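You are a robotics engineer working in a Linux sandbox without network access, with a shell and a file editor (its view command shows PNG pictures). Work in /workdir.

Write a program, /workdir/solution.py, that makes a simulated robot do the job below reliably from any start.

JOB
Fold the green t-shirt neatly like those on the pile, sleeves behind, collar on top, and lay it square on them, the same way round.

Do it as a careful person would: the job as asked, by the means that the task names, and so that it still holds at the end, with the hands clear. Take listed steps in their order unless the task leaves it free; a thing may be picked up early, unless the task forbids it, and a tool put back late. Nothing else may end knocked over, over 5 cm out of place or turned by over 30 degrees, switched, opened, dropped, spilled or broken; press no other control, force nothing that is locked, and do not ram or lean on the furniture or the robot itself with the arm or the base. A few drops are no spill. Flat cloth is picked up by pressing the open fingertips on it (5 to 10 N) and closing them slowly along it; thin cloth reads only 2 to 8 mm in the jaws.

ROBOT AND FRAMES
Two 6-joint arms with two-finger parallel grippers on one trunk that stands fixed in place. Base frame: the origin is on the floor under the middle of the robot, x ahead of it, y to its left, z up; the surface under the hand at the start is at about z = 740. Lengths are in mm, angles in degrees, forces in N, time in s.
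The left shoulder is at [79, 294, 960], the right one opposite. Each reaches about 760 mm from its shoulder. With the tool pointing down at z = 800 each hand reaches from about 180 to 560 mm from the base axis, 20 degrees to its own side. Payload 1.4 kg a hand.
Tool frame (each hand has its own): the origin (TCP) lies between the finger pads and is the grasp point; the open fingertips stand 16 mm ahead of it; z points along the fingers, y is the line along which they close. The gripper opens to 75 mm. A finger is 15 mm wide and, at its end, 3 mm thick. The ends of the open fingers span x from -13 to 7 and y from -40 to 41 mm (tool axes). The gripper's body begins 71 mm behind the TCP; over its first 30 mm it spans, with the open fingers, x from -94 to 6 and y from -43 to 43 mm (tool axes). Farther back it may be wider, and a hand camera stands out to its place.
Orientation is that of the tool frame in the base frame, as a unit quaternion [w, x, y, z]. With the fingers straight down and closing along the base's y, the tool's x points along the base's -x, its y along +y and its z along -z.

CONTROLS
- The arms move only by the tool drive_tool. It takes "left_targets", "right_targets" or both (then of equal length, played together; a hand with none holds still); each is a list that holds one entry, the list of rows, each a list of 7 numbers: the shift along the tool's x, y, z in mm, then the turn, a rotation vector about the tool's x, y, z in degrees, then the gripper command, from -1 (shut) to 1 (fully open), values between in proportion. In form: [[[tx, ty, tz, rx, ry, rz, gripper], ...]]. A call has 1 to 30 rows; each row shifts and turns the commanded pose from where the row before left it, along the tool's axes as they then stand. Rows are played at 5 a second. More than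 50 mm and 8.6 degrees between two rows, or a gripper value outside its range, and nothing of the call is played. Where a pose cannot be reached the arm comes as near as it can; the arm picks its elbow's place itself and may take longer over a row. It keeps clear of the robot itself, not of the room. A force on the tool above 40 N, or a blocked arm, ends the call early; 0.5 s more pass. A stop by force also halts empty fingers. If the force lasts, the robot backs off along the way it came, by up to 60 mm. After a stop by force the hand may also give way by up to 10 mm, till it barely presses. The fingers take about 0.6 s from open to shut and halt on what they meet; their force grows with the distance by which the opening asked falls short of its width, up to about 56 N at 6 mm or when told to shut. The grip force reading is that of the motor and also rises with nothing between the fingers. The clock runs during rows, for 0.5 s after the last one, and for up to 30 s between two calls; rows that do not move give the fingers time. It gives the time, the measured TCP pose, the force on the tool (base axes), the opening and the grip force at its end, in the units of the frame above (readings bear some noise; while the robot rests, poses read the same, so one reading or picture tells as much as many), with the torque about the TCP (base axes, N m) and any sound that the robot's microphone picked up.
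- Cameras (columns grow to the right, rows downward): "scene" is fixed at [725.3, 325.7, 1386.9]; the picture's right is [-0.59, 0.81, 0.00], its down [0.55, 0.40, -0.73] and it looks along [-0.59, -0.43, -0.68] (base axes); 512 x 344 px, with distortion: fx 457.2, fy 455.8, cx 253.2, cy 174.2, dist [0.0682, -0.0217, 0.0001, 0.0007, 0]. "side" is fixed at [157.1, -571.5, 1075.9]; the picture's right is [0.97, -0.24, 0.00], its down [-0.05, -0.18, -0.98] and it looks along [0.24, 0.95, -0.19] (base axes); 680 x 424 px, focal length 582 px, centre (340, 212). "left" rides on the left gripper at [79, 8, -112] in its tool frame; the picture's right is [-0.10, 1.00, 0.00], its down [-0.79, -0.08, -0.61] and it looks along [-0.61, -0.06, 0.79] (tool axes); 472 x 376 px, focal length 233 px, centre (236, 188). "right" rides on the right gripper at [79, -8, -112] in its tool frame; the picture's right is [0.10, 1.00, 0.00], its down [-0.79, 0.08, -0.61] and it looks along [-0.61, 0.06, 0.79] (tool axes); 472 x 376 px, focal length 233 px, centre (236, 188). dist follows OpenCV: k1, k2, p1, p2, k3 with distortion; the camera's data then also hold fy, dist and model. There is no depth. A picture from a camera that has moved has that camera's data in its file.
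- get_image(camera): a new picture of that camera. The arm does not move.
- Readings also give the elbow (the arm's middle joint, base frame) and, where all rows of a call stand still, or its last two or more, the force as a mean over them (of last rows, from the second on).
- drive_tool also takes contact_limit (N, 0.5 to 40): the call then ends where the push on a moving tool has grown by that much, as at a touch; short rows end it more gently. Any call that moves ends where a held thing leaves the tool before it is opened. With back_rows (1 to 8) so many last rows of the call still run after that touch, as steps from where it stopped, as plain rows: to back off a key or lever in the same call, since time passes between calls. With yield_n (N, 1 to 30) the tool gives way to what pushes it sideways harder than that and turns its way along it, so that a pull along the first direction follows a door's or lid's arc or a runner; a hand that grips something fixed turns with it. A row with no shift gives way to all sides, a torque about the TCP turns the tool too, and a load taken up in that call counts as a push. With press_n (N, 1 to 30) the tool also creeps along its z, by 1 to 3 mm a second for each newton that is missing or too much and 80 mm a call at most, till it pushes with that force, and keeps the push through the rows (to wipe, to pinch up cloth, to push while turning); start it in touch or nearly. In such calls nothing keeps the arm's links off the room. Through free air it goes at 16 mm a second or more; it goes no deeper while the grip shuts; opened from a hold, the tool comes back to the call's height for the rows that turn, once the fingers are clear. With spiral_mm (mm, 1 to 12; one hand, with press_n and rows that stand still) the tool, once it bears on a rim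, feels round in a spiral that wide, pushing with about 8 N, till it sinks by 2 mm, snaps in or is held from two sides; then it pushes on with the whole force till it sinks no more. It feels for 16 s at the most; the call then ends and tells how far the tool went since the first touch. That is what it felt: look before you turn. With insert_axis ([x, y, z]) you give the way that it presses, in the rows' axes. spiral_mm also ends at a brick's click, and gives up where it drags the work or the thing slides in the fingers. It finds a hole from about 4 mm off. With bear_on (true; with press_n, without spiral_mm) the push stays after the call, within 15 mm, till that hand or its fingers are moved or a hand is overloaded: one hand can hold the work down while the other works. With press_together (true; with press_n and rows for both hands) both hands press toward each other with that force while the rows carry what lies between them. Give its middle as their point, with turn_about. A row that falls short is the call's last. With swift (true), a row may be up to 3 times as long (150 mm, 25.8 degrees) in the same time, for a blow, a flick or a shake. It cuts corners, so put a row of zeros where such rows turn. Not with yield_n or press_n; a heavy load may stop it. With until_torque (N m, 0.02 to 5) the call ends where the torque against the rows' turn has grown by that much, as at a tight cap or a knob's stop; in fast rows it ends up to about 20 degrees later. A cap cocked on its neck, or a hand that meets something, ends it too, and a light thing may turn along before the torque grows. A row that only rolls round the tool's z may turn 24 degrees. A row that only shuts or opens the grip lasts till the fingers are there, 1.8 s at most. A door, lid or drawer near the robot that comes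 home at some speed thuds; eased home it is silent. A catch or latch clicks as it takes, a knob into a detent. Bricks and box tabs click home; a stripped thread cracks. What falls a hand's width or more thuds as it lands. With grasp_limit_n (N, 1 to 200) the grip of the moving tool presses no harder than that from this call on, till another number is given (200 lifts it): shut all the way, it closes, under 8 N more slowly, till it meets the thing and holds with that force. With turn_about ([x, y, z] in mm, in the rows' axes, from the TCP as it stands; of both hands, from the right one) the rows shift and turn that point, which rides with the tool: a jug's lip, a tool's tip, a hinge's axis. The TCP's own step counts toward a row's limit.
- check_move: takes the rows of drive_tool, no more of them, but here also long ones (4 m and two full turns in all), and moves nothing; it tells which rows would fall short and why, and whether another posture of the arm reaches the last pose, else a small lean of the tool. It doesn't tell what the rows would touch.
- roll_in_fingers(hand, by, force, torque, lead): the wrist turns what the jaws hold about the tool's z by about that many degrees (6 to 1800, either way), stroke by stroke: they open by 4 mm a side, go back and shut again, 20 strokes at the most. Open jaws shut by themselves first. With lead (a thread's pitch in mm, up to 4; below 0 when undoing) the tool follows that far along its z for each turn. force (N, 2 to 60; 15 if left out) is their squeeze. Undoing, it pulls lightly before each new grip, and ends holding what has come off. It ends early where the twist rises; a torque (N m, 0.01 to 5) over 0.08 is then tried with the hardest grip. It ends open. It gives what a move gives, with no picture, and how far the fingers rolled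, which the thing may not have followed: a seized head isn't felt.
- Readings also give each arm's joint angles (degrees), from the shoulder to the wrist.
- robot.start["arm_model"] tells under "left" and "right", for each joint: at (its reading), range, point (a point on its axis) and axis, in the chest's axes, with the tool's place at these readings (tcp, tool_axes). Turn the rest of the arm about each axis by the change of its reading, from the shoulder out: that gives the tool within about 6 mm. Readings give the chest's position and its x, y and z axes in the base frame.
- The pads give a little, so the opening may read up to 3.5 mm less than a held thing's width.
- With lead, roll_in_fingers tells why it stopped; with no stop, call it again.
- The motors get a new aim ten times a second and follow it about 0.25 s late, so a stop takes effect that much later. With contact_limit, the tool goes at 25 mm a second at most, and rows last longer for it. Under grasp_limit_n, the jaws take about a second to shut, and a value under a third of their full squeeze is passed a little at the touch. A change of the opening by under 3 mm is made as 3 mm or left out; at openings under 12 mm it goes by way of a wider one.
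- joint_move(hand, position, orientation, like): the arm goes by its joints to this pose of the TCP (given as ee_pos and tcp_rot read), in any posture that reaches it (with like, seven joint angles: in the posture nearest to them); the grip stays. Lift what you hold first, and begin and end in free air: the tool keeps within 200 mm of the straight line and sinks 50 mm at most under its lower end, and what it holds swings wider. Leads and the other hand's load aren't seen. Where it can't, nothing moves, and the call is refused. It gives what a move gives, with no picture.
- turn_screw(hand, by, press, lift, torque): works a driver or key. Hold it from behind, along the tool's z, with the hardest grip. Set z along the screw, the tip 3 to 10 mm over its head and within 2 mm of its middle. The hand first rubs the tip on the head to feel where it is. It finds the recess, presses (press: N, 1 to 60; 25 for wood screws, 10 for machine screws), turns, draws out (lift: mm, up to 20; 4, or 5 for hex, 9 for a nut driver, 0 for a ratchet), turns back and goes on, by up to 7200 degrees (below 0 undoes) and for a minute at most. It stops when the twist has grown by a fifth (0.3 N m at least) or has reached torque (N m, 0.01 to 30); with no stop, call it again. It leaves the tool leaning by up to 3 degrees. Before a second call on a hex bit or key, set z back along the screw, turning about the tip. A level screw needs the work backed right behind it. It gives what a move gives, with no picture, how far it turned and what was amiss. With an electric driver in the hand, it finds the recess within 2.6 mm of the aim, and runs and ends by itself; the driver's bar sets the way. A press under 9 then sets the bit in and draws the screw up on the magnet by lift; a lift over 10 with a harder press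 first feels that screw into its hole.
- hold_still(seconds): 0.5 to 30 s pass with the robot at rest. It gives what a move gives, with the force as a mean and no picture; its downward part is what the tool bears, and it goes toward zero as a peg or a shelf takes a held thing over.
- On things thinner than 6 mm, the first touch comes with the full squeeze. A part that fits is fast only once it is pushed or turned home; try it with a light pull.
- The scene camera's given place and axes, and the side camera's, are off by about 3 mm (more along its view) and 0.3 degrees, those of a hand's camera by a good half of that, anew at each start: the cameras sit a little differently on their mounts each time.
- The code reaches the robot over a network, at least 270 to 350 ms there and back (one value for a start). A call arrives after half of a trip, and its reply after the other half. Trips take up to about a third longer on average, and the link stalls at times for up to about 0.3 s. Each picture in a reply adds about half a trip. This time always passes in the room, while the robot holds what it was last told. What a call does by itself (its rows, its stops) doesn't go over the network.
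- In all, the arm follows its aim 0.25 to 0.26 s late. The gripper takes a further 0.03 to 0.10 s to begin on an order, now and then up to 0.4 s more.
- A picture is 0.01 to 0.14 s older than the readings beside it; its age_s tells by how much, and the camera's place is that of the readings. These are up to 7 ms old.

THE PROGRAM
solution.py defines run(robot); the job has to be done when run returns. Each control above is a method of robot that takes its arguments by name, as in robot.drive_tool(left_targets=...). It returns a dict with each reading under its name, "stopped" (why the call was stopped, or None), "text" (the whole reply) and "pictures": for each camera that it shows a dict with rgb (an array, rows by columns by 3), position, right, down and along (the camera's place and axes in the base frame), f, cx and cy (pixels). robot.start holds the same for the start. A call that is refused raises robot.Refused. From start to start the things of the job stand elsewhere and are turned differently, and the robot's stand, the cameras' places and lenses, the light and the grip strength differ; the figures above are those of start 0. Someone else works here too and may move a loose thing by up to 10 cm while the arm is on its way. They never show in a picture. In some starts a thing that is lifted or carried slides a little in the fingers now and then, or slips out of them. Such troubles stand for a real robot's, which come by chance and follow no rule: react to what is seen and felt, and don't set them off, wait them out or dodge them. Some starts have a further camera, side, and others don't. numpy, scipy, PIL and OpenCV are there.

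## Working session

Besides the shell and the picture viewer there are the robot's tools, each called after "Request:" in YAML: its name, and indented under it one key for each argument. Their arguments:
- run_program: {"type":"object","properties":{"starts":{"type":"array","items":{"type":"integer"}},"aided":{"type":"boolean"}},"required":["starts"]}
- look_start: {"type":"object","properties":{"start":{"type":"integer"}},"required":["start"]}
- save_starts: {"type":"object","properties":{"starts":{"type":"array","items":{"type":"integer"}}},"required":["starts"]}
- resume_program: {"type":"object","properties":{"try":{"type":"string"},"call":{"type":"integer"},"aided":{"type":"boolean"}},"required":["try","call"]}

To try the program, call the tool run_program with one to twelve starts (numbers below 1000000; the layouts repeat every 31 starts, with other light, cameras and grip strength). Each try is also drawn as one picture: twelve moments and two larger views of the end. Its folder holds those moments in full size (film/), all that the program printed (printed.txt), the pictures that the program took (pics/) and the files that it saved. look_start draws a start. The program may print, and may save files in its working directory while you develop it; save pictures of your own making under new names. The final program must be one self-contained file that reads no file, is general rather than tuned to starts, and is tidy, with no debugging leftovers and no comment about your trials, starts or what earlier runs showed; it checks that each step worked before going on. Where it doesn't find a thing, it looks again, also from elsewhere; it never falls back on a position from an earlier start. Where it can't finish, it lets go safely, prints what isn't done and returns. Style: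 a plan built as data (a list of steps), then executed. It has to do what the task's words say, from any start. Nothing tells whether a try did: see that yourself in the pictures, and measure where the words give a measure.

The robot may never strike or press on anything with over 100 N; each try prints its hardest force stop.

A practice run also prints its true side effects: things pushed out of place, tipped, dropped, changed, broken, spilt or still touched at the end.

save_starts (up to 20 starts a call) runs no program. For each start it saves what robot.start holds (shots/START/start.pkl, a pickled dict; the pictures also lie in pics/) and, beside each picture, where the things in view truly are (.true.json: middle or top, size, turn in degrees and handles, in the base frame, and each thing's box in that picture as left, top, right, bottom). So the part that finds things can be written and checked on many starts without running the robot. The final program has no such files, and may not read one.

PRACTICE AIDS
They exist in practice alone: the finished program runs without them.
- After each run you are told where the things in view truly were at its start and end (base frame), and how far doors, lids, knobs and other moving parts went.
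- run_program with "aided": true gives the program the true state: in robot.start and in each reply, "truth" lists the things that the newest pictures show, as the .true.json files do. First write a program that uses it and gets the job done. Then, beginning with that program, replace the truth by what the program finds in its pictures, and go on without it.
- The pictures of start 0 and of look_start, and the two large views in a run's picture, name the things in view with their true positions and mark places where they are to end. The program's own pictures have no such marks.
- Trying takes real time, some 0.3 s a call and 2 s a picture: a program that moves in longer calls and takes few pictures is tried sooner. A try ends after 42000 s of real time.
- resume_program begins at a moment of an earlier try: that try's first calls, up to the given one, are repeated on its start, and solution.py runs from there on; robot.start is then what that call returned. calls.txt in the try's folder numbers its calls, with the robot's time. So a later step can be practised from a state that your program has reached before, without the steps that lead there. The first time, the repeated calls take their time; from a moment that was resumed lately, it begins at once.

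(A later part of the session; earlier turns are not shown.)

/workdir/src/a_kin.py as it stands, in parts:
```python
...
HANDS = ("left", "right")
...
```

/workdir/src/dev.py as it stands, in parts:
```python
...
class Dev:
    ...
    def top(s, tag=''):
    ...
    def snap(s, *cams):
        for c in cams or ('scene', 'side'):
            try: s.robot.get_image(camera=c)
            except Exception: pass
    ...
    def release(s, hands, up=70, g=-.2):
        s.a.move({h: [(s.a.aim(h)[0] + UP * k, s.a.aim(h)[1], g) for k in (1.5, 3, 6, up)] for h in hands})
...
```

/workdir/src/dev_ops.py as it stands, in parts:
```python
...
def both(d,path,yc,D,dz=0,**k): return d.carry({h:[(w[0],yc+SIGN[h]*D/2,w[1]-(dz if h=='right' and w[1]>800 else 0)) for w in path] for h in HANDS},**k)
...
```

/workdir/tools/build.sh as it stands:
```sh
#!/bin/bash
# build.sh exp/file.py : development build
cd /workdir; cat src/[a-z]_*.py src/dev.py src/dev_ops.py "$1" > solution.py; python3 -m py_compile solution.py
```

View /workdir/v/a.png

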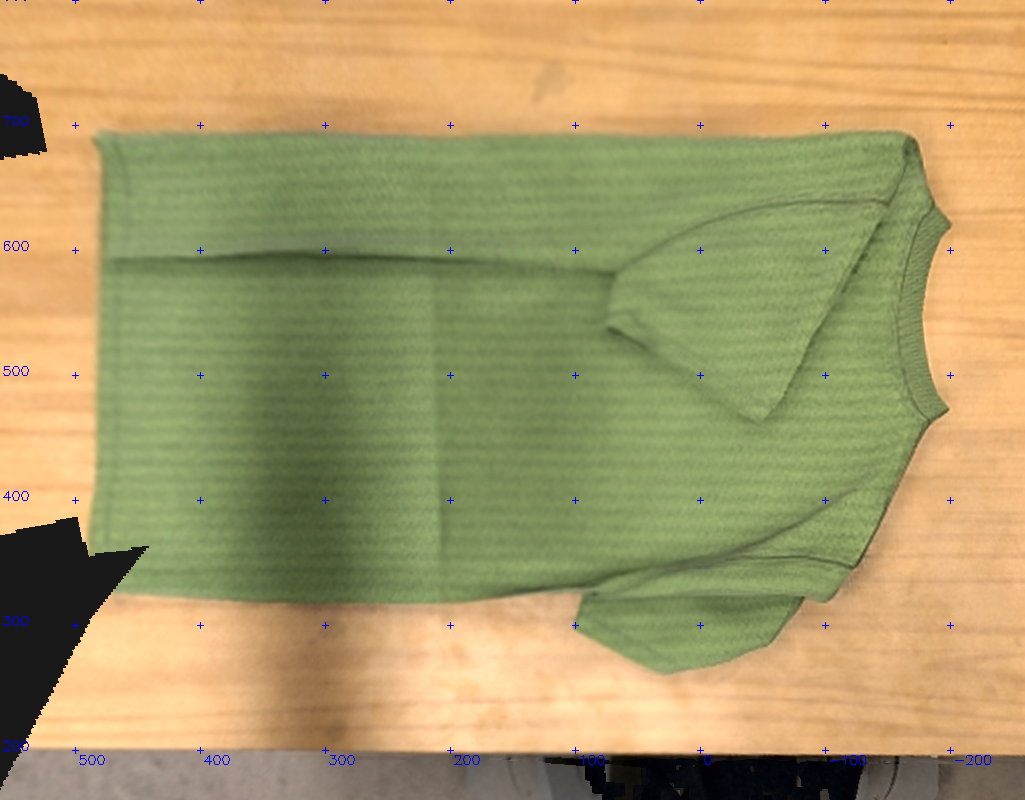

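View /workdir/v/b.png

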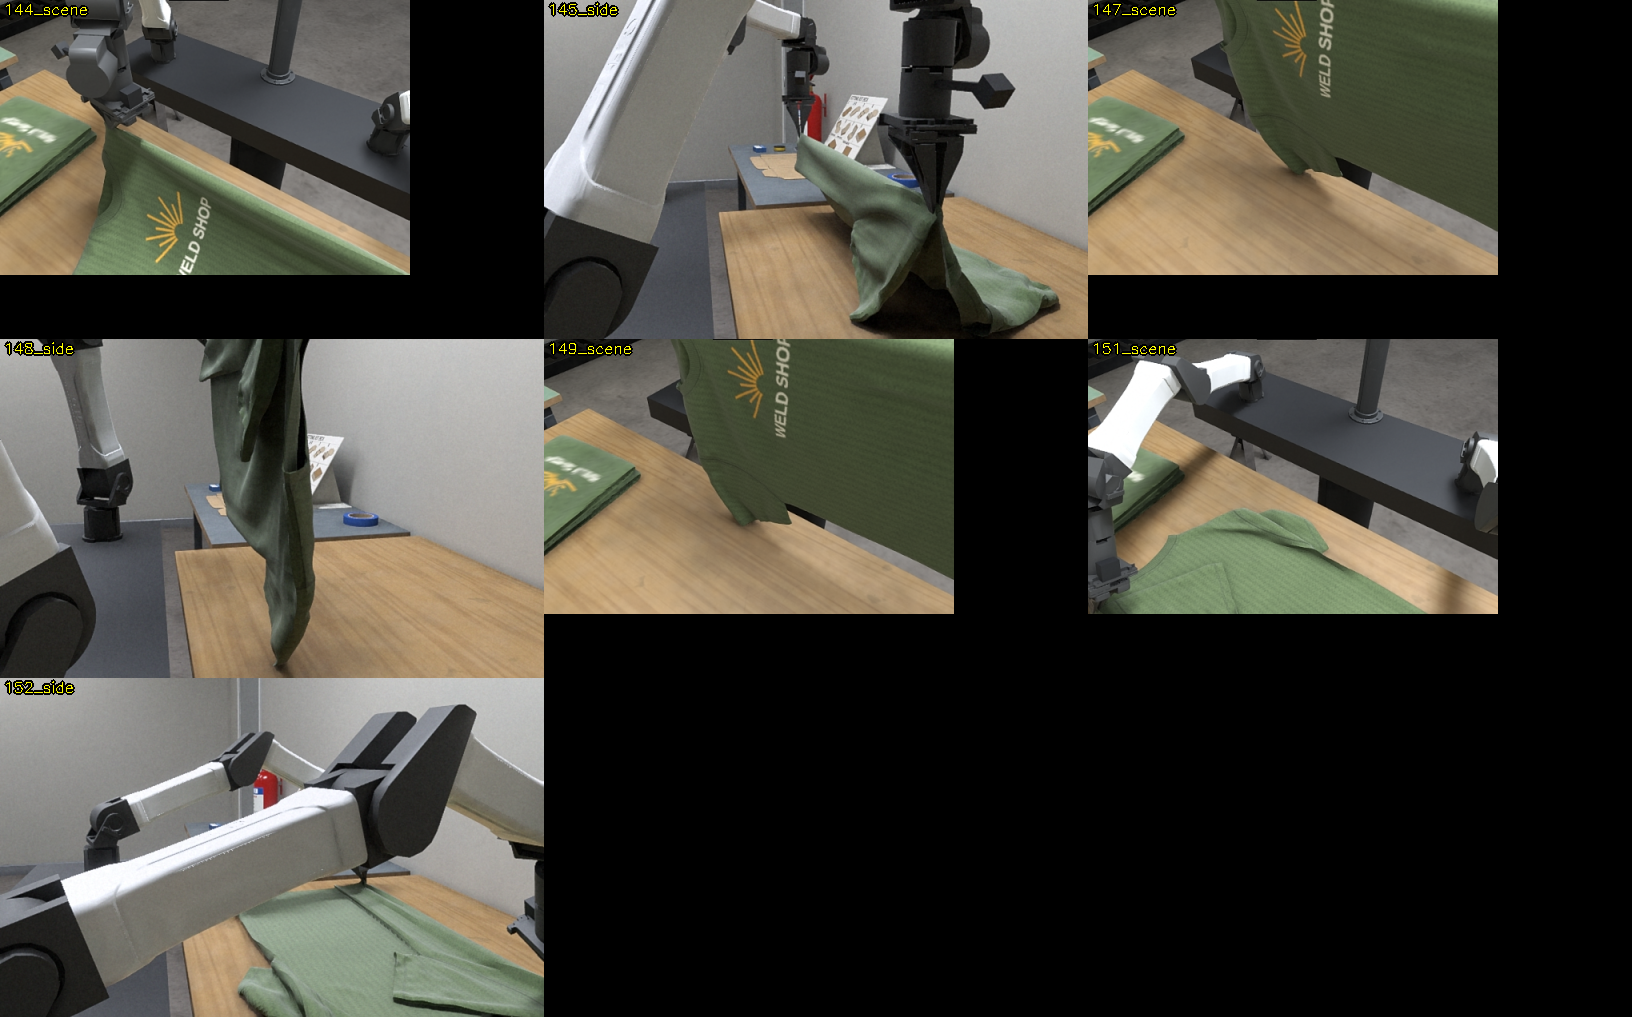

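```bash
cd /workdir
grep -n -E '13[3-6]\.' runs/016_start0/calls.txt
cat > exp/e9.py <<'E'
@guarded
def run(robot):
    WALL[0]=2400
    d=Dev(robot,'016_start0');a=d.a;yc=150;D=636
    both(d,[(310,1255),(345,1243),(550,1038)],yc,D);d.snap()
    both(d,[(470,955),(400,860),(375,815)],yc,D);d.snap()
    both(d,[(300,785),(288,772)],yc,D)
    d.snap();d.release(HANDS);top,t=d.top()
E
tools/build.sh exp/e9.py; python3 tools/dry.py 0
```

```text
123:123 134.0 s drive_tool
124:124 134.3 s get_image
125:125 134.7 s get_image
126:126 135.4 s get_image
0 sim 15 cpu 0.5 0 slack
```

```bash
cd /workdir; ls; ls runs; cat exp/e9.py; cat tools/build.sh
```

```text
__pycache__
exp
pics
runs
shots
solution.py
src
start0
tools
v
003_start5
004_start0
005_start0
006_start0
007_start0
007_start11
007_start19
007_start23
007_start24
007_start31
008_start0
008_start124
008_start31
008_start62
008_start93
009_start0
009_start124
009_start155
009_start186
009_start217
009_start31
009_start62
009_start93
010_start0
011_start0
011_start31
011_start62
011_start93
012_start0
013_start0
013_start4
014_start0
015_start4
016_start0
@guarded
def run(robot):
    WALL[0]=2400
    d=Dev(robot,'016_start0');a=d.a;yc=150;D=636
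    both(d,[(310,1255),(345,1243),(550,1038)],yc,D);d.snap()
    both(d,[(470,955),(400,860),(375,815)],yc,D);d.snap()
    both(d,[(300,785),(288,772)],yc,D)
    d.snap();d.release(HANDS);top,t=d.top()
#!/bin/bash
# build.sh exp/file.py : development build
cd /workdir; cat src/[a-z]_*.py src/dev.py src/dev_ops.py "$1" > solution.py; python3 -m py_compile solution.py
```

```bash
cd /workdir; cat src/a_kin.py src/c_eyes.py
```

```text
import numpy as np
import cv2
from scipy import ndimage as ndi
from scipy.spatial.transform import Rotation as Rot

# ---------------------------------------------------------------- the robot's geometry

HANDS = ("left", "right")
SIGN = {"left": 1.0, "right": -1.0}
LOW = np.array([-148., -88., 2., -88., 2., -118.])
HIGH = np.array([173., 118., 175., 88., 178., 118.])
WRIST_TO_TCP = np.array([44., 0., 166.3])
TIP = 16.                        # the fingertips stand this far ahead of the TCP
TABLE_Z = 740.
STAND = (170., 800., 430.)       # the robot's own stand: front, underside, half width
UP = np.array([0., 0., 1.])


def unit(v):
    v = np.asarray(v, float)
    return v / max(np.linalg.norm(v), 1e-9)


def heading(v):
    return float(np.degrees(np.arctan2(v[1], v[0])))


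def compass(deg):
    return np.array([np.cos(np.radians(deg)), np.sin(np.radians(deg))])


def wrap(deg, period=360.):
    return (deg + period / 2) % period - period / 2


def quat(q):
    return Rot.from_quat([q[1], q[2], q[3], q[0]]).as_matrix()


def turn(axis, deg):
    x, y, z = unit(axis)
    K = np.array([[0, -z, y], [z, 0, -x], [-y, x, 0]])
    a = np.radians(deg)
    return np.eye(3) + np.sin(a) * K + (1 - np.cos(a)) * K @ K


def rotvec(R):
    return Rot.from_matrix(R).as_rotvec(degrees=True)


def tool(yaw=0., lean=0., toward=None):
    """Fingers down, turned by yaw about the vertical, then with the tips leant toward a heading."""
    c, s = compass(yaw if toward is None else toward)
    return turn([s, -c, 0], lean) @ turn(UP, yaw) @ np.diag([-1., 1., -1.])


def shoulder(hand):
    return np.array([60., 300. * SIGN[hand], 960.])


def fk(hand, q):
    s = SIGN[hand]
    a2, a3, a4 = np.radians(np.cumsum(q[1:4]))
    r = 20 + 264 * np.sin(a2) + 245 * np.sin(a3) - 60 * np.cos(a3) + 74 * np.sin(a4)
    h = 264 * np.cos(a2) + 245 * np.cos(a3) + 60 * np.sin(a3) + 74 * np.cos(a4)
    Z = turn(UP, -s * q[0])
    R = Z @ turn([0, 1, 0], np.degrees(a4)) @ turn([1, 0, 0], -s * (q[4] - 90)) @ turn(UP, -s * q[5])
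    return shoulder(hand) + Z @ [r, 0, h] + R @ WRIST_TO_TCP, R


def ik(hand, p, R):
    """The joint angles for a TCP pose (or many sets of axes), and the mm of stretch that the arm has to spare."""
    s = SIGN[hand]
    w = np.asarray(p, float) - R @ WRIST_TO_TCP - shoulder(hand)
    az = np.arctan2(w[..., 1], w[..., 0])
    c, n = np.cos(az)[..., None], np.sin(az)[..., None]
    rad, lat, up = c * R[..., 0, :] + n * R[..., 1, :], c * R[..., 1, :] - n * R[..., 0, :], R[..., 2, :]
    a4 = (np.arctan2(rad[..., 2], up[..., 2]) + np.pi / 2) % (2 * np.pi) - np.pi / 2
    x0 = np.cos(a4)[..., None] * rad - np.sin(a4)[..., None] * up
    q5 = np.pi / 2 + s * np.arcsin(np.clip(lat[..., 2], -1, 1))
    q6 = -s * np.arctan2(-x0[..., 1], x0[..., 0])
    r, h = np.hypot(w[..., 0], w[..., 1]) - 20 - 74 * np.sin(a4), w[..., 2] - 74 * np.cos(a4)
    d, l1, l2 = np.hypot(r, h), 264., np.hypot(245., 60.)
    e = np.arccos(np.clip((d * d - l1 * l1 - l2 * l2) / (2 * l1 * l2), -1, 1))
    q2 = np.arctan2(r, h) - np.arctan2(l2 * np.sin(e), l1 + l2 * np.cos(e))
    q3 = e + np.arctan2(60., 245.)
    return np.degrees(np.stack([-s * az, q2, q3, a4 - q2 - q3, q5, q6], -1)), l1 + l2 - d


def sag(hand, q):
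    """What gravity adds to the joint readings: the shoulder gives, and the wrist's play is taken up."""
    a2, a3, a4 = np.radians(np.cumsum(q[1:4]))
    out = (264 * np.sin(a2) * 2.7 + (245 * np.sin(a3) - 60 * np.cos(a3)) * 2.1) / 1000
    side = -np.sin(np.radians(q[4] - 90)) * np.cos(a4)
    return np.array([0, .42 * out, 0, .25 * np.tanh(6 * np.sin(a4)), -.33 * np.tanh(5 * side), 0])


# ---------------------------------------------------------------- pictures

# Outline of the open left gripper in its own camera, as slopes of the rays; the right one is its mirror image.
OWN_FINGERS = (np.array([(172, 160), (178, 178), (177, 300), (238, 298), (240, 270), (308, 265), (297, 150),
                         (322, 175), (395, 225), (432, 275), (385, 340), (385, 400), (115, 400), (115, 335),
                         (66, 275), (110, 230), (152, 192)]) - [236., 188.]) / 233.4


class View:
    """One picture, with its camera's data and its colours measured against the table's wood."""

    def __init__(self, name, pic, wood):
        self.name, self.rgb = name, np.asarray(pic["rgb"])[..., :3]
        self.f = np.array([pic["f"], pic.get("fy", pic["f"])], float)
        self.centre = np.array([pic["cx"], pic["cy"]], float) - .5
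        self.dist = np.asarray(pic.get("dist", np.zeros(5)), float)
        u, _, vt = np.linalg.svd(np.array([pic["right"], pic["down"], pic["along"]], float).T)
        self.told = self.pose = (np.array(pic["position"], float), u @ vt)
        a, b, light = self.chroma()
        woody = (a > .1) & (b < -.2) & (light > 50)
        if name not in wood and woody.sum() > 3000:
            wood[name] = (float(np.median(a[woody])), float(np.median(b[woody])))
        self.wood = wood.get(name, (.25, -.35))

    def chroma(self):
        im = cv2.GaussianBlur(self.rgb.astype(np.float32), (0, 0), .7) + 4
        return np.log(im[..., 0] / im[..., 1]), np.log(im[..., 2] / im[..., 1]), im[..., 1]

    def unblocked(self):
        m = np.zeros(self.rgb.shape[:2], np.uint8)
        if self.name in HANDS:
            cv2.fillPoly(m, [np.int32(OWN_FINGERS * [SIGN[self.name], 1] * self.f + self.centre)], 1)
            m = cv2.dilate(m, np.ones((15, 15), np.uint8))
        return m == 0

    def classes(self):
        """Masks of wood, green cloth and yellow print."""
        a, b, light = self.chroma()
        a, b, free = a - self.wood[0], b - self.wood[1], self.unblocked()
        yellow = (b < -.22) & (a > -.22) & (light > 40) & free
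        wood = (a > -.17) & (b - .7 * a < .2) & (light > 20) & ~yellow & free
        green = (a <= -.17) & (b + 1.1 * a < -.1) & (b < .24) & (light > 14) & ~yellow & free
        return wood, green, yellow

    def rays(self, uv):
        """Unit rays in the camera's frame."""
        if len(uv) == 0:
            return np.zeros((0, 3))
        K = np.array([[self.f[0], 0, self.centre[0]], [0, self.f[1], self.centre[1]], [0, 0, 1]])
        xy = cv2.undistortPoints(np.asarray(uv, float).reshape(-1, 1, 2), K, self.dist)[:, 0]
        d = np.c_[xy, np.ones(len(xy))]
        return d / np.linalg.norm(d, axis=1, keepdims=True)

    def project(self, points):
        d = (points - self.pose[0].astype(points.dtype)) @ self.pose[1].astype(points.dtype)
        z = np.maximum(d[..., 2], 1)
        x, y = d[..., 0] / z, d[..., 1] / z
        r = np.minimum(x * x + y * y, 1.5)
        k1, k2, p1, p2, k3 = map(float, self.dist)
        x, y = x * k + 2 * p1 * x * y + p2 * (r + 2 * x * x), y * k + p1 * (r + 2 * y * y) + 2 * p2 * x * y
        uv = np.stack([x * float(self.f[0]) + float(self.centre[0]), y * float(self.f[1]) + float(self.centre[1])], -1)
        uv[(d[..., 2] < 20) | (r >= 1.5) & bool(self.dist.any())] = -99
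        return uv

    def table_edges(self):
        """Rays to points on the rim of the wood, and to points one pixel outside them."""
        wood, green, yellow = self.classes()
        wood = cv2.morphologyEx(np.uint8(wood), cv2.MORPH_OPEN, np.ones((5, 5), np.uint8))
        n, label, stats, _ = cv2.connectedComponentsWithStats(wood)
        wood = np.isin(label, [i for i in range(1, n) if stats[i, 4] > 1500])
        green = cv2.morphologyEx(np.uint8(green), cv2.MORPH_OPEN, np.ones((4, 4), np.uint8))
        bad = cv2.dilate(green | np.uint8(~self.unblocked()), np.ones((9, 9), np.uint8)) > 0
        bad[:5] = bad[-5:] = bad[:, :5] = bad[:, -5:] = True
        P, N = [np.zeros((0, 2))], [np.zeros((0, 2))]
        for c in cv2.findContours(np.uint8(wood), cv2.RETR_EXTERNAL, cv2.CHAIN_APPROX_NONE)[0]:
            c = c[:, 0]
            ahead, behind = np.roll(c, -6, 0), np.roll(c, 6, 0)
            span = np.linalg.norm(ahead - behind, axis=1)
            k = (np.linalg.norm(ahead + behind - 2 * c, axis=1) < 2.5) & (span > 8) & ~bad[c[:, 1], c[:, 0]]
            k &= np.arange(len(c)) % 6 == 0
            P.append(c[k])
            N.append((ahead - behind)[k][:, ::-1] * [-1, 1] / span[k, None])
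        P, N, steps = np.vstack(P), np.vstack(N), np.arange(-4, 4.01, .25)
        im = cv2.GaussianBlur(self.rgb.astype(np.float32), (0, 0), .7)
        warm = im[..., 0] - im[..., 2] * np.exp(self.wood[0] - self.wood[1] - .46)
        across = P[:, None] + N[:, None] * steps[:, None]
        profile = sum(ndi.map_coordinates(warm, (across + N[:, None, ::-1] * [j, -j]).T[::-1], order=1).T
                      for j in (-2, 0, 2))
        fall = np.clip(-np.gradient(profile, axis=1), 0, None)
        fall = np.clip(fall - .5 * fall.max(1, keepdims=True, initial=0), 0, None) + 1e-9
        P = P + N * ((fall * steps).sum(1) / fall.sum(1))[:, None]
        return self.rays(P), self.rays(P + N)


class Rig:
    """The hidden errors of arms and cameras, found by fitting the table's four edges in many pictures."""

    # near, far, right and left edge and turn of the table; per arm six joints and the camera's mount; scene camera
    PRIOR = np.r_[np.zeros(5), np.tile([0, -.1, 0, 0, 0, 0, 0, 0, 0, 0, 0, 0], 2), np.zeros(6)]
    SPREAD = np.r_[99, 99, 99, 99, .3, np.tile([.25, .5, .6, 2, 2, 4, 1, 1, 1, .12, .12, .12], 2), 2, 2, 2, .2, .2, .2]

    def __init__(self, start):
        self.x, self.wood, self.mount = self.PRIOR.copy(), {}, {}
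        for h in HANDS:
            c, A = View(h, start["pictures"][h], self.wood).told
            R = quat(start[h + "_tcp_rot"])
            self.mount[h] = (R.T @ (c - start[h + "_ee_pos"]), R.T @ A)

    @property
    def table(self):
        return self.x[:4]

    def offsets(self, hand):
        return self.x[5:11] if hand == "left" else self.x[17:23]

    def true_joints(self, hand, q):
        return q + self.offsets(hand) + sag(hand, q)

    def read_joints(self, hand, q):
        q = q - self.offsets(hand)
        return q - sag(hand, q)

    def view(self, name, pic):
        v = View(name, pic, self.wood)
        if name in HANDS:
            R = v.told[1] @ self.mount[name][1].T
            q = ik(name, v.told[0] - R @ self.mount[name][0], R)[0]
            v.joints = q + sag(name, q)
        v.own = {"left": np.r_[5:17], "right": np.r_[17:29]}.get(name, np.r_[29:35])
        v.pose = self.camera(v, self.x[v.own])
        return v

    def camera(self, v, z):
        if v.name not in HANDS:
            return v.told[0] + z[:3], turn(z[3:], np.linalg.norm(z[3:])) @ v.told[1]
        p, R = fk(v.name, v.joints + z[:6])
        place, axes = self.mount[v.name]
        return p + R @ (place + z[6:9]), R @ turn(z[9:], np.linalg.norm(z[9:])) @ axes

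    @staticmethod
    def outside(pose, rays, table):
        """By what angle each ray passes outside each of the table's four edges."""
        Z = turn(UP, table[4])
        at = np.array([[table[0] - 500, 0, 0], [table[1] - 500, 0, 0], [0, table[2], 0], [0, table[3], 0]]) @ Z.T
        along = np.array([Z[:, 1], -Z[:, 1], -Z[:, 0], Z[:, 0]])
        n = np.cross(along, at + [500, 0, TABLE_Z] - pose[0])
        return rays @ pose[1].T @ (n / np.linalg.norm(n, axis=1, keepdims=True)).T

    @staticmethod
    def on_table(pose, rays):
        d = rays @ pose[1].T
        return pose[0][:2] + d[:, :2] * ((TABLE_Z - pose[0][2]) / np.minimum(d[:, 2], -1e-3))[:, None]

    def fit(self, views):
        """Returns the share of rim points that the fit explains."""
        seen = [(v, *v.table_edges()) for v in views]
        seen = [s for s in seen if len(s[1]) > 5]
        if len(seen) < 6:
            return 0.
        at = np.vstack([self.on_table(v.told, d) for v, d, _ in seen])
        out = np.vstack([self.on_table(v.told, e) for v, _, e in seen]) - at
        out /= np.linalg.norm(out, axis=1, keepdims=True) + 1e-9
        x = self.PRIOR.copy()
        for k, (axis, sign) in enumerate(((0, -1), (0, 1), (1, -1), (1, 1))):
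            beyond = ((at - [500, 0])[:, axis] * sign > 200) & (np.abs(at).max(1) < 1200)
            side = at[(out[:, axis] * sign > .8) & beyond, axis]
            if len(side) < 10:
                return 0.
            x[k] = side[np.argmax((np.abs(side[:, None] - side) < 30).sum(1))]
        prior = x.copy()
        for scale in (30, 20, 15, 10, 7, 5, 3, 2, 1.5, 1, 1, .7, .7, .7):
            H, g, misses = np.diag(self.SPREAD ** -2.), (x - prior) / self.SPREAD ** 2, []
            for v, d, e in seen:
                used = np.r_[0:5, v.own]
                z = x[used]
                pose = self.camera(v, z[5:])
                r = v.f[0] * self.outside(pose, d, z)
                facing = v.f[0] * self.outside(pose, e, z) - r
                miss = np.abs(r) + 1e3 * (facing < .5 * np.abs(facing).max())
                spot = self.on_table(pose, d)
                passing = spot + (pose[0][:2] - spot) * (STAND[1] - TABLE_Z) / (pose[0][2] - TABLE_Z)
                hidden = (passing[:, 0] < STAND[0] + 8) & (np.abs(passing[:, 1]) < STAND[2] + 20)
                rows, edge = np.arange(len(d)), miss.argmin(1)
                miss, r = miss[rows, edge], r[rows, edge]
                w = (1 + (miss / scale) ** 2) ** -2 / max(scale, 1) ** 2 * np.where(hidden, .01, 1)
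                J = np.array([v.f[0] * self.outside(self.camera(v, z[5:] + dz[5:]), d, z + dz)[rows, edge] - r
                              for dz in np.eye(len(z)) * 1e-3]).T * 1e3
                H[np.ix_(used, used)] += J.T @ (J * w[:, None])
                g[used] += J.T @ (w * r)
                misses.append(miss[~hidden])
            x -= np.linalg.solve(H, g)
        self.x = x
        for v in views:
            v.pose = self.camera(v, x[v.own])
        return float(np.mean(np.concatenate(misses) < 1.))


class TopView:
    """Several pictures laid together on a level plane; rows run toward the robot, columns to its right."""

    CELL, X0, Y0, SHAPE = 2., 1000., 760., (460, 880)

    def __init__(self, views, table, z=TABLE_Z + 3):
        self.views = views
        rows, cols = np.indices(self.SHAPE, dtype=np.float32)
        grid = np.stack([self.X0 - self.CELL * rows, self.Y0 - self.CELL * cols, np.full_like(rows, z)], -1)
        X, Y = grid[..., 0], grid[..., 1]
        self.top = (X > table[0] - 60) & (X < table[1]) & (Y > table[2] - 30) & (Y < table[3] + 30)
        wood, cloth, total = (np.zeros(self.SHAPE, np.float32) for _ in range(3))
        colour = np.zeros(self.SHAPE + (3,), np.float32)
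        for v in views:
            uv = v.project(grid)
            w, g, y = v.classes()
            inner = cv2.distanceTransform(np.pad(np.uint8(v.unblocked()), 1), cv2.DIST_L2, 3)[1:-1, 1:-1]
            layers = np.dstack([w, g | y, np.minimum(inner / 10, 1)]).astype(np.float32)
            layers = cv2.remap(layers, uv, None, cv2.INTER_LINEAR)
            ray = grid - np.float32(v.pose[0])
            far = np.linalg.norm(ray, axis=-1)
            weight = layers[..., 2] * (np.abs(ray[..., 2]) / far) ** 6 * (2.2 * v.f[0] / far) ** 2
            wood += np.float32(weight * layers[..., 0])
            cloth += np.float32(weight * layers[..., 1])
            level = np.median(v.rgb[w], axis=0) if w.sum() > 500 else np.median(v.rgb, axis=(0, 1))
            rgb = cv2.remap(v.rgb, uv, None, cv2.INTER_CUBIC) * np.float32([190, 150, 105] / (level + 1))
            sharp = np.float32(weight ** 6 * (.02 + ndi.maximum_filter(layers[..., :2].sum(-1), 9)) ** 3)
            colour += rgb * sharp[..., None]
            total += sharp
        self.seen = (wood + cloth > .02)
        self.rgb = np.uint8(np.clip(colour / (total[..., None] + 1e-30), 0, 255))
        mask = np.uint8((cloth > 1.3 * wood) & (cloth > .01) & self.top)
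        mask = cv2.morphologyEx(mask, cv2.MORPH_CLOSE, disc(3))
        self.cloth = cv2.morphologyEx(np.uint8(ndi.binary_fill_holes(mask)), cv2.MORPH_OPEN, disc(2)) > 0

    @classmethod
    def cell(cls, xy):
        """Column and row of points."""
        xy = np.asarray(xy, float)
        return np.stack([cls.Y0 - xy[..., 1], cls.X0 - xy[..., 0]], -1) / cls.CELL

    @classmethod
    def place(cls, cells):
        cells = np.asarray(cells, float)
        return np.stack([cls.X0 - cls.CELL * cells[..., 1], cls.Y0 - cls.CELL * cells[..., 0]], -1)


def disc(radius):
    return cv2.getStructuringElement(cv2.MORPH_ELLIPSE, (2 * radius + 1, 2 * radius + 1))
```

```bash
cd /workdir; cat src/d_arms.py src/e_cloth.py
```

```text
# ---------------------------------------------------------------- moving

# Outer points of the gripper's body and camera (tool axes), and the leans that a carrying hand may take.
BODY = np.array([(100, 0, -112), (85, 0, -90), (-94, 50, -71), (-94, -50, -71), (6, 50, -71), (6, -50, -71),
                 (-44, 70, -110), (-44, -70, -110), (-90, 0, -200), (0, 0, -240)], float)
LEANS = np.array([(a, b, 0) for a in np.arange(-96, 97, 8.) for b in np.arange(-96, 97, 8.) if np.hypot(a, b) < 97])
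LEANING = Rot.from_rotvec(LEANS, degrees=True).as_matrix()


def slack(hand, p, R):
    """How comfortably the arm takes this pose, clear of table and stand; below zero it cannot."""
    q, spare = ik(hand, p, R)
    wrist = np.asarray(p, float) - R @ WRIST_TO_TCP - shoulder(hand)
    body = np.asarray(p, float)[..., None, :] + BODY @ np.swapaxes(R, -1, -2)
    over_stand = np.maximum(body[..., 0] - STAND[0], body[..., 2] - STAND[1] - 55)
    room = np.minimum(body[..., 2] - TABLE_Z, over_stand).min(-1) - 10
    return np.min([spare / 2, (q - LOW).min(-1), (HIGH - q).min(-1), 110 - np.abs(q[..., 0]), room / 2,
                   np.hypot(wrist[..., 0], wrist[..., 1]) / 4 - 20], axis=0)


def steer(hand, R, points, yaws):
    """Tool axes along a path: as upright and as steady as the arm's reach allows."""
    last, cost, trail = R[None], np.zeros(1), []
    for p, yaw in zip(points, yaws):
        for give in (0, 20, -20, 45, -45, 90, -90):
            tools = LEANING @ tool(yaw + give)
            ease = slack(hand, p, tools)
            if ease.max() > 1:
                break
        else:
            tools = LEANING @ tool(yaw)
            ease = slack(hand, p, tools)
        swing = np.degrees(np.arccos(np.clip((tools.reshape(-1, 9) @ last.reshape(-1, 9).T - 1) / 2, -1, 1)))
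        total = cost + swing ** 2 / 8
        trail.append((tools, total.argmin(1)))
        cost = total.min(1) + np.linalg.norm(LEANS, axis=1) / 3 + 4 * np.clip(6 - ease, 0, None) ** 2
        last = tools
    k, axes = int(cost.argmin()), []
    for tools, before in trail[::-1]:
        axes.append(tools[k])
        k = before[k]
    return axes[::-1]


def yaw_of(R):
    """The tool's turn about the vertical, its lean taken out."""
    upright = turn(np.cross(R[:, 2], -UP), np.degrees(np.arccos(np.clip(-R[2, 2], -1, 1)))) @ R
    return heading(-upright[:, 0])


def blend(a, b, share):
    """The pose part of the way from a to b."""
    r = rotvec(a[1].T @ b[1])
    return a[0] + share * (b[0] - a[0]), a[1] @ turn(r, share * np.linalg.norm(r))


class Arms:
    """Drives both arms in true base coordinates, through the rig's calibration."""

    def __init__(self, robot, rig):
        self.robot, self.rig, self.reply = robot, rig, robot.start
        self.sent = {h: self.read(h) for h in HANDS}
        self.grip = {h: 1. for h in HANDS}

    def read(self, hand):
        return np.array(self.reply[hand + "_ee_pos"], float), quat(self.reply[hand + "_tcp_rot"])

    def true(self, hand, pose):
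        return fk(hand, self.rig.true_joints(hand, ik(hand, *pose)[0]))

    def at(self, hand):
        return self.true(hand, self.read(hand))

    def aim(self, hand):
        return self.true(hand, self.sent[hand])

    def gap(self, hand):
        return float(self.reply[hand + "_finger_gap"])

    def force(self, hand):
        return np.array(self.reply[hand + "_ft_force"], float)

    def command(self, hand, p, R):
        q = self.rig.read_joints(hand, ik(hand, p, R)[0])
        return fk(hand, np.clip(q, LOW + [1, 1, 16, 1, 1, 1], HIGH - 1))

    def play(self, paths, **options):
        """paths: for each hand a list of (commanded place, axes, grip), one a row. False if it ended early."""
        count = max(len(path) for path in paths.values())
        for first in range(0, count, 30):
            rows = {}
            for h, path in paths.items():
                rows[h + "_targets"] = [[]]
                for p, R, g in (path + [path[-1]] * (count - len(path)))[first:first + 30]:
                    p0, R0 = self.sent[h]
                    rows[h + "_targets"][0].append([float(v) for v in (*R0.T @ (p - p0), *rotvec(R0.T @ R), g)])
                    self.sent[h], self.grip[h] = (p, R), g
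            self.reply = self.robot.drive_tool(**rows, **options)
            if self.reply["stopped"] or "out of reach" in self.reply["text"]:
                self.sent.update({h: self.read(h) for h in paths})
                return False
        return True

    @staticmethod
    def cut(starts, between, step, angle):
        """Cuts a move into as few rows as keep every hand within a row's limits."""
        def size(a, b):
            return max(max(np.linalg.norm(b[h][0] - a[h][0]) / step,
                           np.linalg.norm(rotvec(a[h][1].T @ b[h][1])) / angle) for h in starts)

        shares = np.linspace(0, 1, 9)
        fine = [starts] + [{h: between(h, t) for h in starts} for t in shares[1:]]
        length = np.cumsum([0] + [size(a, b) + 1e-6 for a, b in zip(fine, fine[1:])])
        rows, last = [], starts
        for t in np.interp(np.linspace(0, length[-1], int(1.02 * length[-1]) + 2)[1:], length, shares):
            row = {h: between(h, t) for h in starts}
            parts = int(size(last, row) / 1.03) + 1
            rows += [{h: (*blend(last[h], row[h], (i + 1) / parts), row[h][2]) for h in starts} for i in range(parts)]
            last = row
        return {h: [row[h] for row in rows] for h in starts}

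    def route(self, ways, step=45., angle=8.2):
        """ways: for each hand equally many waypoints (true place, axes, grip or None)."""
        paths = {h: [] for h in ways}
        last = {h: (*self.aim(h), self.grip[h]) for h in ways}
        for k in range(len(next(iter(ways.values())))):
            goal = {h: (np.asarray(w[k][0], float), w[k][1], last[h][2] if w[k][2] is None else w[k][2])
                    for h, w in ways.items()}
            joints = {h: (ik(h, *last[h][:2])[0], ik(h, *goal[h][:2])[0]) for h in ways}

            def between(h, t):
                p, R = blend(last[h], goal[h], t)
                q0, q1 = joints[h]
                if abs(q1[5] - q0[5]) > 100:
                    R = fk(h, q0 + t * (q1 - q0))[1]
                return (*self.command(h, p, R), goal[h][2])

            starts = {h: paths[h][-1] if paths[h] else self.sent[h] for h in ways}
            for h, rows in self.cut(starts, between, step, angle).items():
                paths[h] += rows
            last = goal
        return paths

    def move(self, ways, step=45., **options):
        return self.play(self.route(ways, step, 20. if options.get("swift") else 8.2), **options)

    def carry(self, tracks, step=45., grip=None, **options):
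        """tracks: for each hand equally many places (x, y, z), each with a new yaw as a fourth number if it turns."""
        marks = {}
        for h, track in tracks.items():
            p, R = self.aim(h)
            out = heading(p - shoulder(h))
            marks[h] = [np.r_[p, out + wrap(yaw_of(R) - out)]]
            for w in track:
                marks[h].append(np.r_[w, marks[h][-1][3]][:4])
        legs = np.max([np.linalg.norm(np.diff(m, axis=0) * [1, 1, 1, step / 8], axis=1) for m in marks.values()], 0)
        counts = np.ceil(legs / (2 * step) + 1e-6).astype(int)
        ways = {}
        for h, m in marks.items():
            fine = np.vstack([np.linspace(a, b, n + 1)[1:] for a, b, n in zip(m, m[1:], counts)])
            ways[h] = [(w[:3], R, grip) for w, R in zip(fine, steer(h, self.aim(h)[1], fine[:, :3], fine[:, 3]))]
        return self.move(ways, step * 1.05, **options)

    def posture(self, goals):
        """Goes by the joints to the given readings, with open fingers."""
        now = {h: ik(h, *self.sent[h])[0] for h in goals}
        rows = self.cut({h: self.sent[h] for h in goals},
                        lambda h, t: (*fk(h, now[h] + t * (np.array(goals[h]) - now[h])), 1.), 80., 18.)
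        return self.play(rows, swift=True)

    def look(self, camera):
        return self.rig.view(camera, self.robot.get_image(camera=camera)["pictures"][camera])


# ---------------------------------------------------------------- finding the shirt

# One side of a flat t-shirt: mm inward from the side seam, mm up from the hem.
SIDE = np.array([(200, 0), (0, 0), (0, 404), (-47, 396), (-118, 543), (61, 618), (140, 643)], float)


def along_line(corners, step=12.):
    """Points along a polyline, and the normals to its left."""
    points, normals = [], []
    for a, b in zip(corners, corners[1:]):
        n = max(1, int(np.linalg.norm(b - a) / step))
        points += [a + (b - a) * (i + .5) / n for i in range(n)]
        normals += [unit(b - a)[::-1] * [-1, 1]] * n
    return np.array(points), np.array(normals)


def spin(deg):
    c, s = compass(deg)
    return np.array([[c, -s], [s, c]])


class Blob:
    """A patch of cloth in a top view."""

    def __init__(self, mask):
        self.mask = mask
        self.area = float(mask.sum()) * TopView.CELL ** 2
        self.middle = TopView.place(np.argwhere(mask).mean(0)[::-1])
        rim = max(cv2.findContours(np.uint8(mask), cv2.RETR_EXTERNAL, cv2.CHAIN_APPROX_NONE)[0], key=len)
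        self.rim = TopView.place(rim[:, 0])
        self.field = (ndi.distance_transform_edt(~mask) - ndi.distance_transform_edt(mask) + mask - .5) * TopView.CELL

    def outside(self, points):
        """How far points lie outside the cloth; below zero they lie on it."""
        cells = TopView.cell(points)
        return ndi.map_coordinates(self.field, [cells[..., 1], cells[..., 0]], order=1, mode="nearest")

    def extreme(self, direction):
        reach = self.rim @ unit(direction)
        return self.rim[reach > reach.max() - 2].mean(0)

    def edge(self, inside, direction, most=400.):
        """Where the cloth ends, going from a point in a direction."""
        way = inside + np.arange(0, most)[:, None] * unit(direction)
        off = self.outside(way) > 0
        return way[off.argmax() if off.any() else -1]

    def match(self, points, normals, angles, least_x):
        """Lays a piece of outline, whose origin is a point of it, on the rim: origin, turn, and each point's miss."""
        def misses(origins, deg):
            p, n = origins[..., None, :] + points @ spin(deg).T, normals @ spin(deg).T
            miss = np.maximum(np.abs(self.outside(p + 7 * n) - 7), np.abs(self.outside(p - 7 * n) + 7))
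            return np.where(p[..., 0] < least_x, np.nan, miss)

        def cost(origins, deg, scale):
            m = misses(origins, deg)
            return np.nan_to_num(m * m / (m * m + scale ** 2), nan=.4).mean(-1)

        starts = self.rim[::5]
        costs = np.array([cost(starts, deg, 18.) for deg in angles])
        i, j = np.unravel_index(costs.argmin(), costs.shape)
        origin, deg = starts[j], angles[i]
        grid = np.stack(np.meshgrid(np.arange(-3, 4.), np.arange(-3, 4.)), -1).reshape(-1, 2)
        for step in (6, 3, 1.5, .7):
            turns = deg + step * np.arange(-3, 4) / 6
            costs = np.array([cost(origin + step * grid, d, 6 + step) for d in turns])
            i, j = np.unravel_index(costs.argmin(), costs.shape)
            origin, deg = origin + step * grid[j], turns[i]
        return origin, deg, misses(origin, deg)


class Side:
    """The side of the shirt that faces the robot, with the collar to the robot's right."""

    def __init__(self, blob, table):
        points, normals = along_line(SIDE * [1, -1])
        self.origin, self.turn, miss = blob.match(points, -normals, np.arange(-40, 41, 4.), table[0] + 4)
        self.fit = float(np.mean(miss[~np.isnan(miss)] < 9))
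        self.miss, self.points = miss, self.origin + points @ spin(self.turn).T

    def at(self, inward, up):
        return self.origin + spin(self.turn) @ [inward, -up]


def blobs(top):
    """The patches of cloth in a top view, from left to right."""
    label, count = ndi.label(top.cloth)
    masks = [label == i for i in range(1, count + 1)]
    return sorted((Blob(m) for m in masks if m.sum() * TopView.CELL ** 2 > 15000), key=lambda b: -b.middle[1])
```

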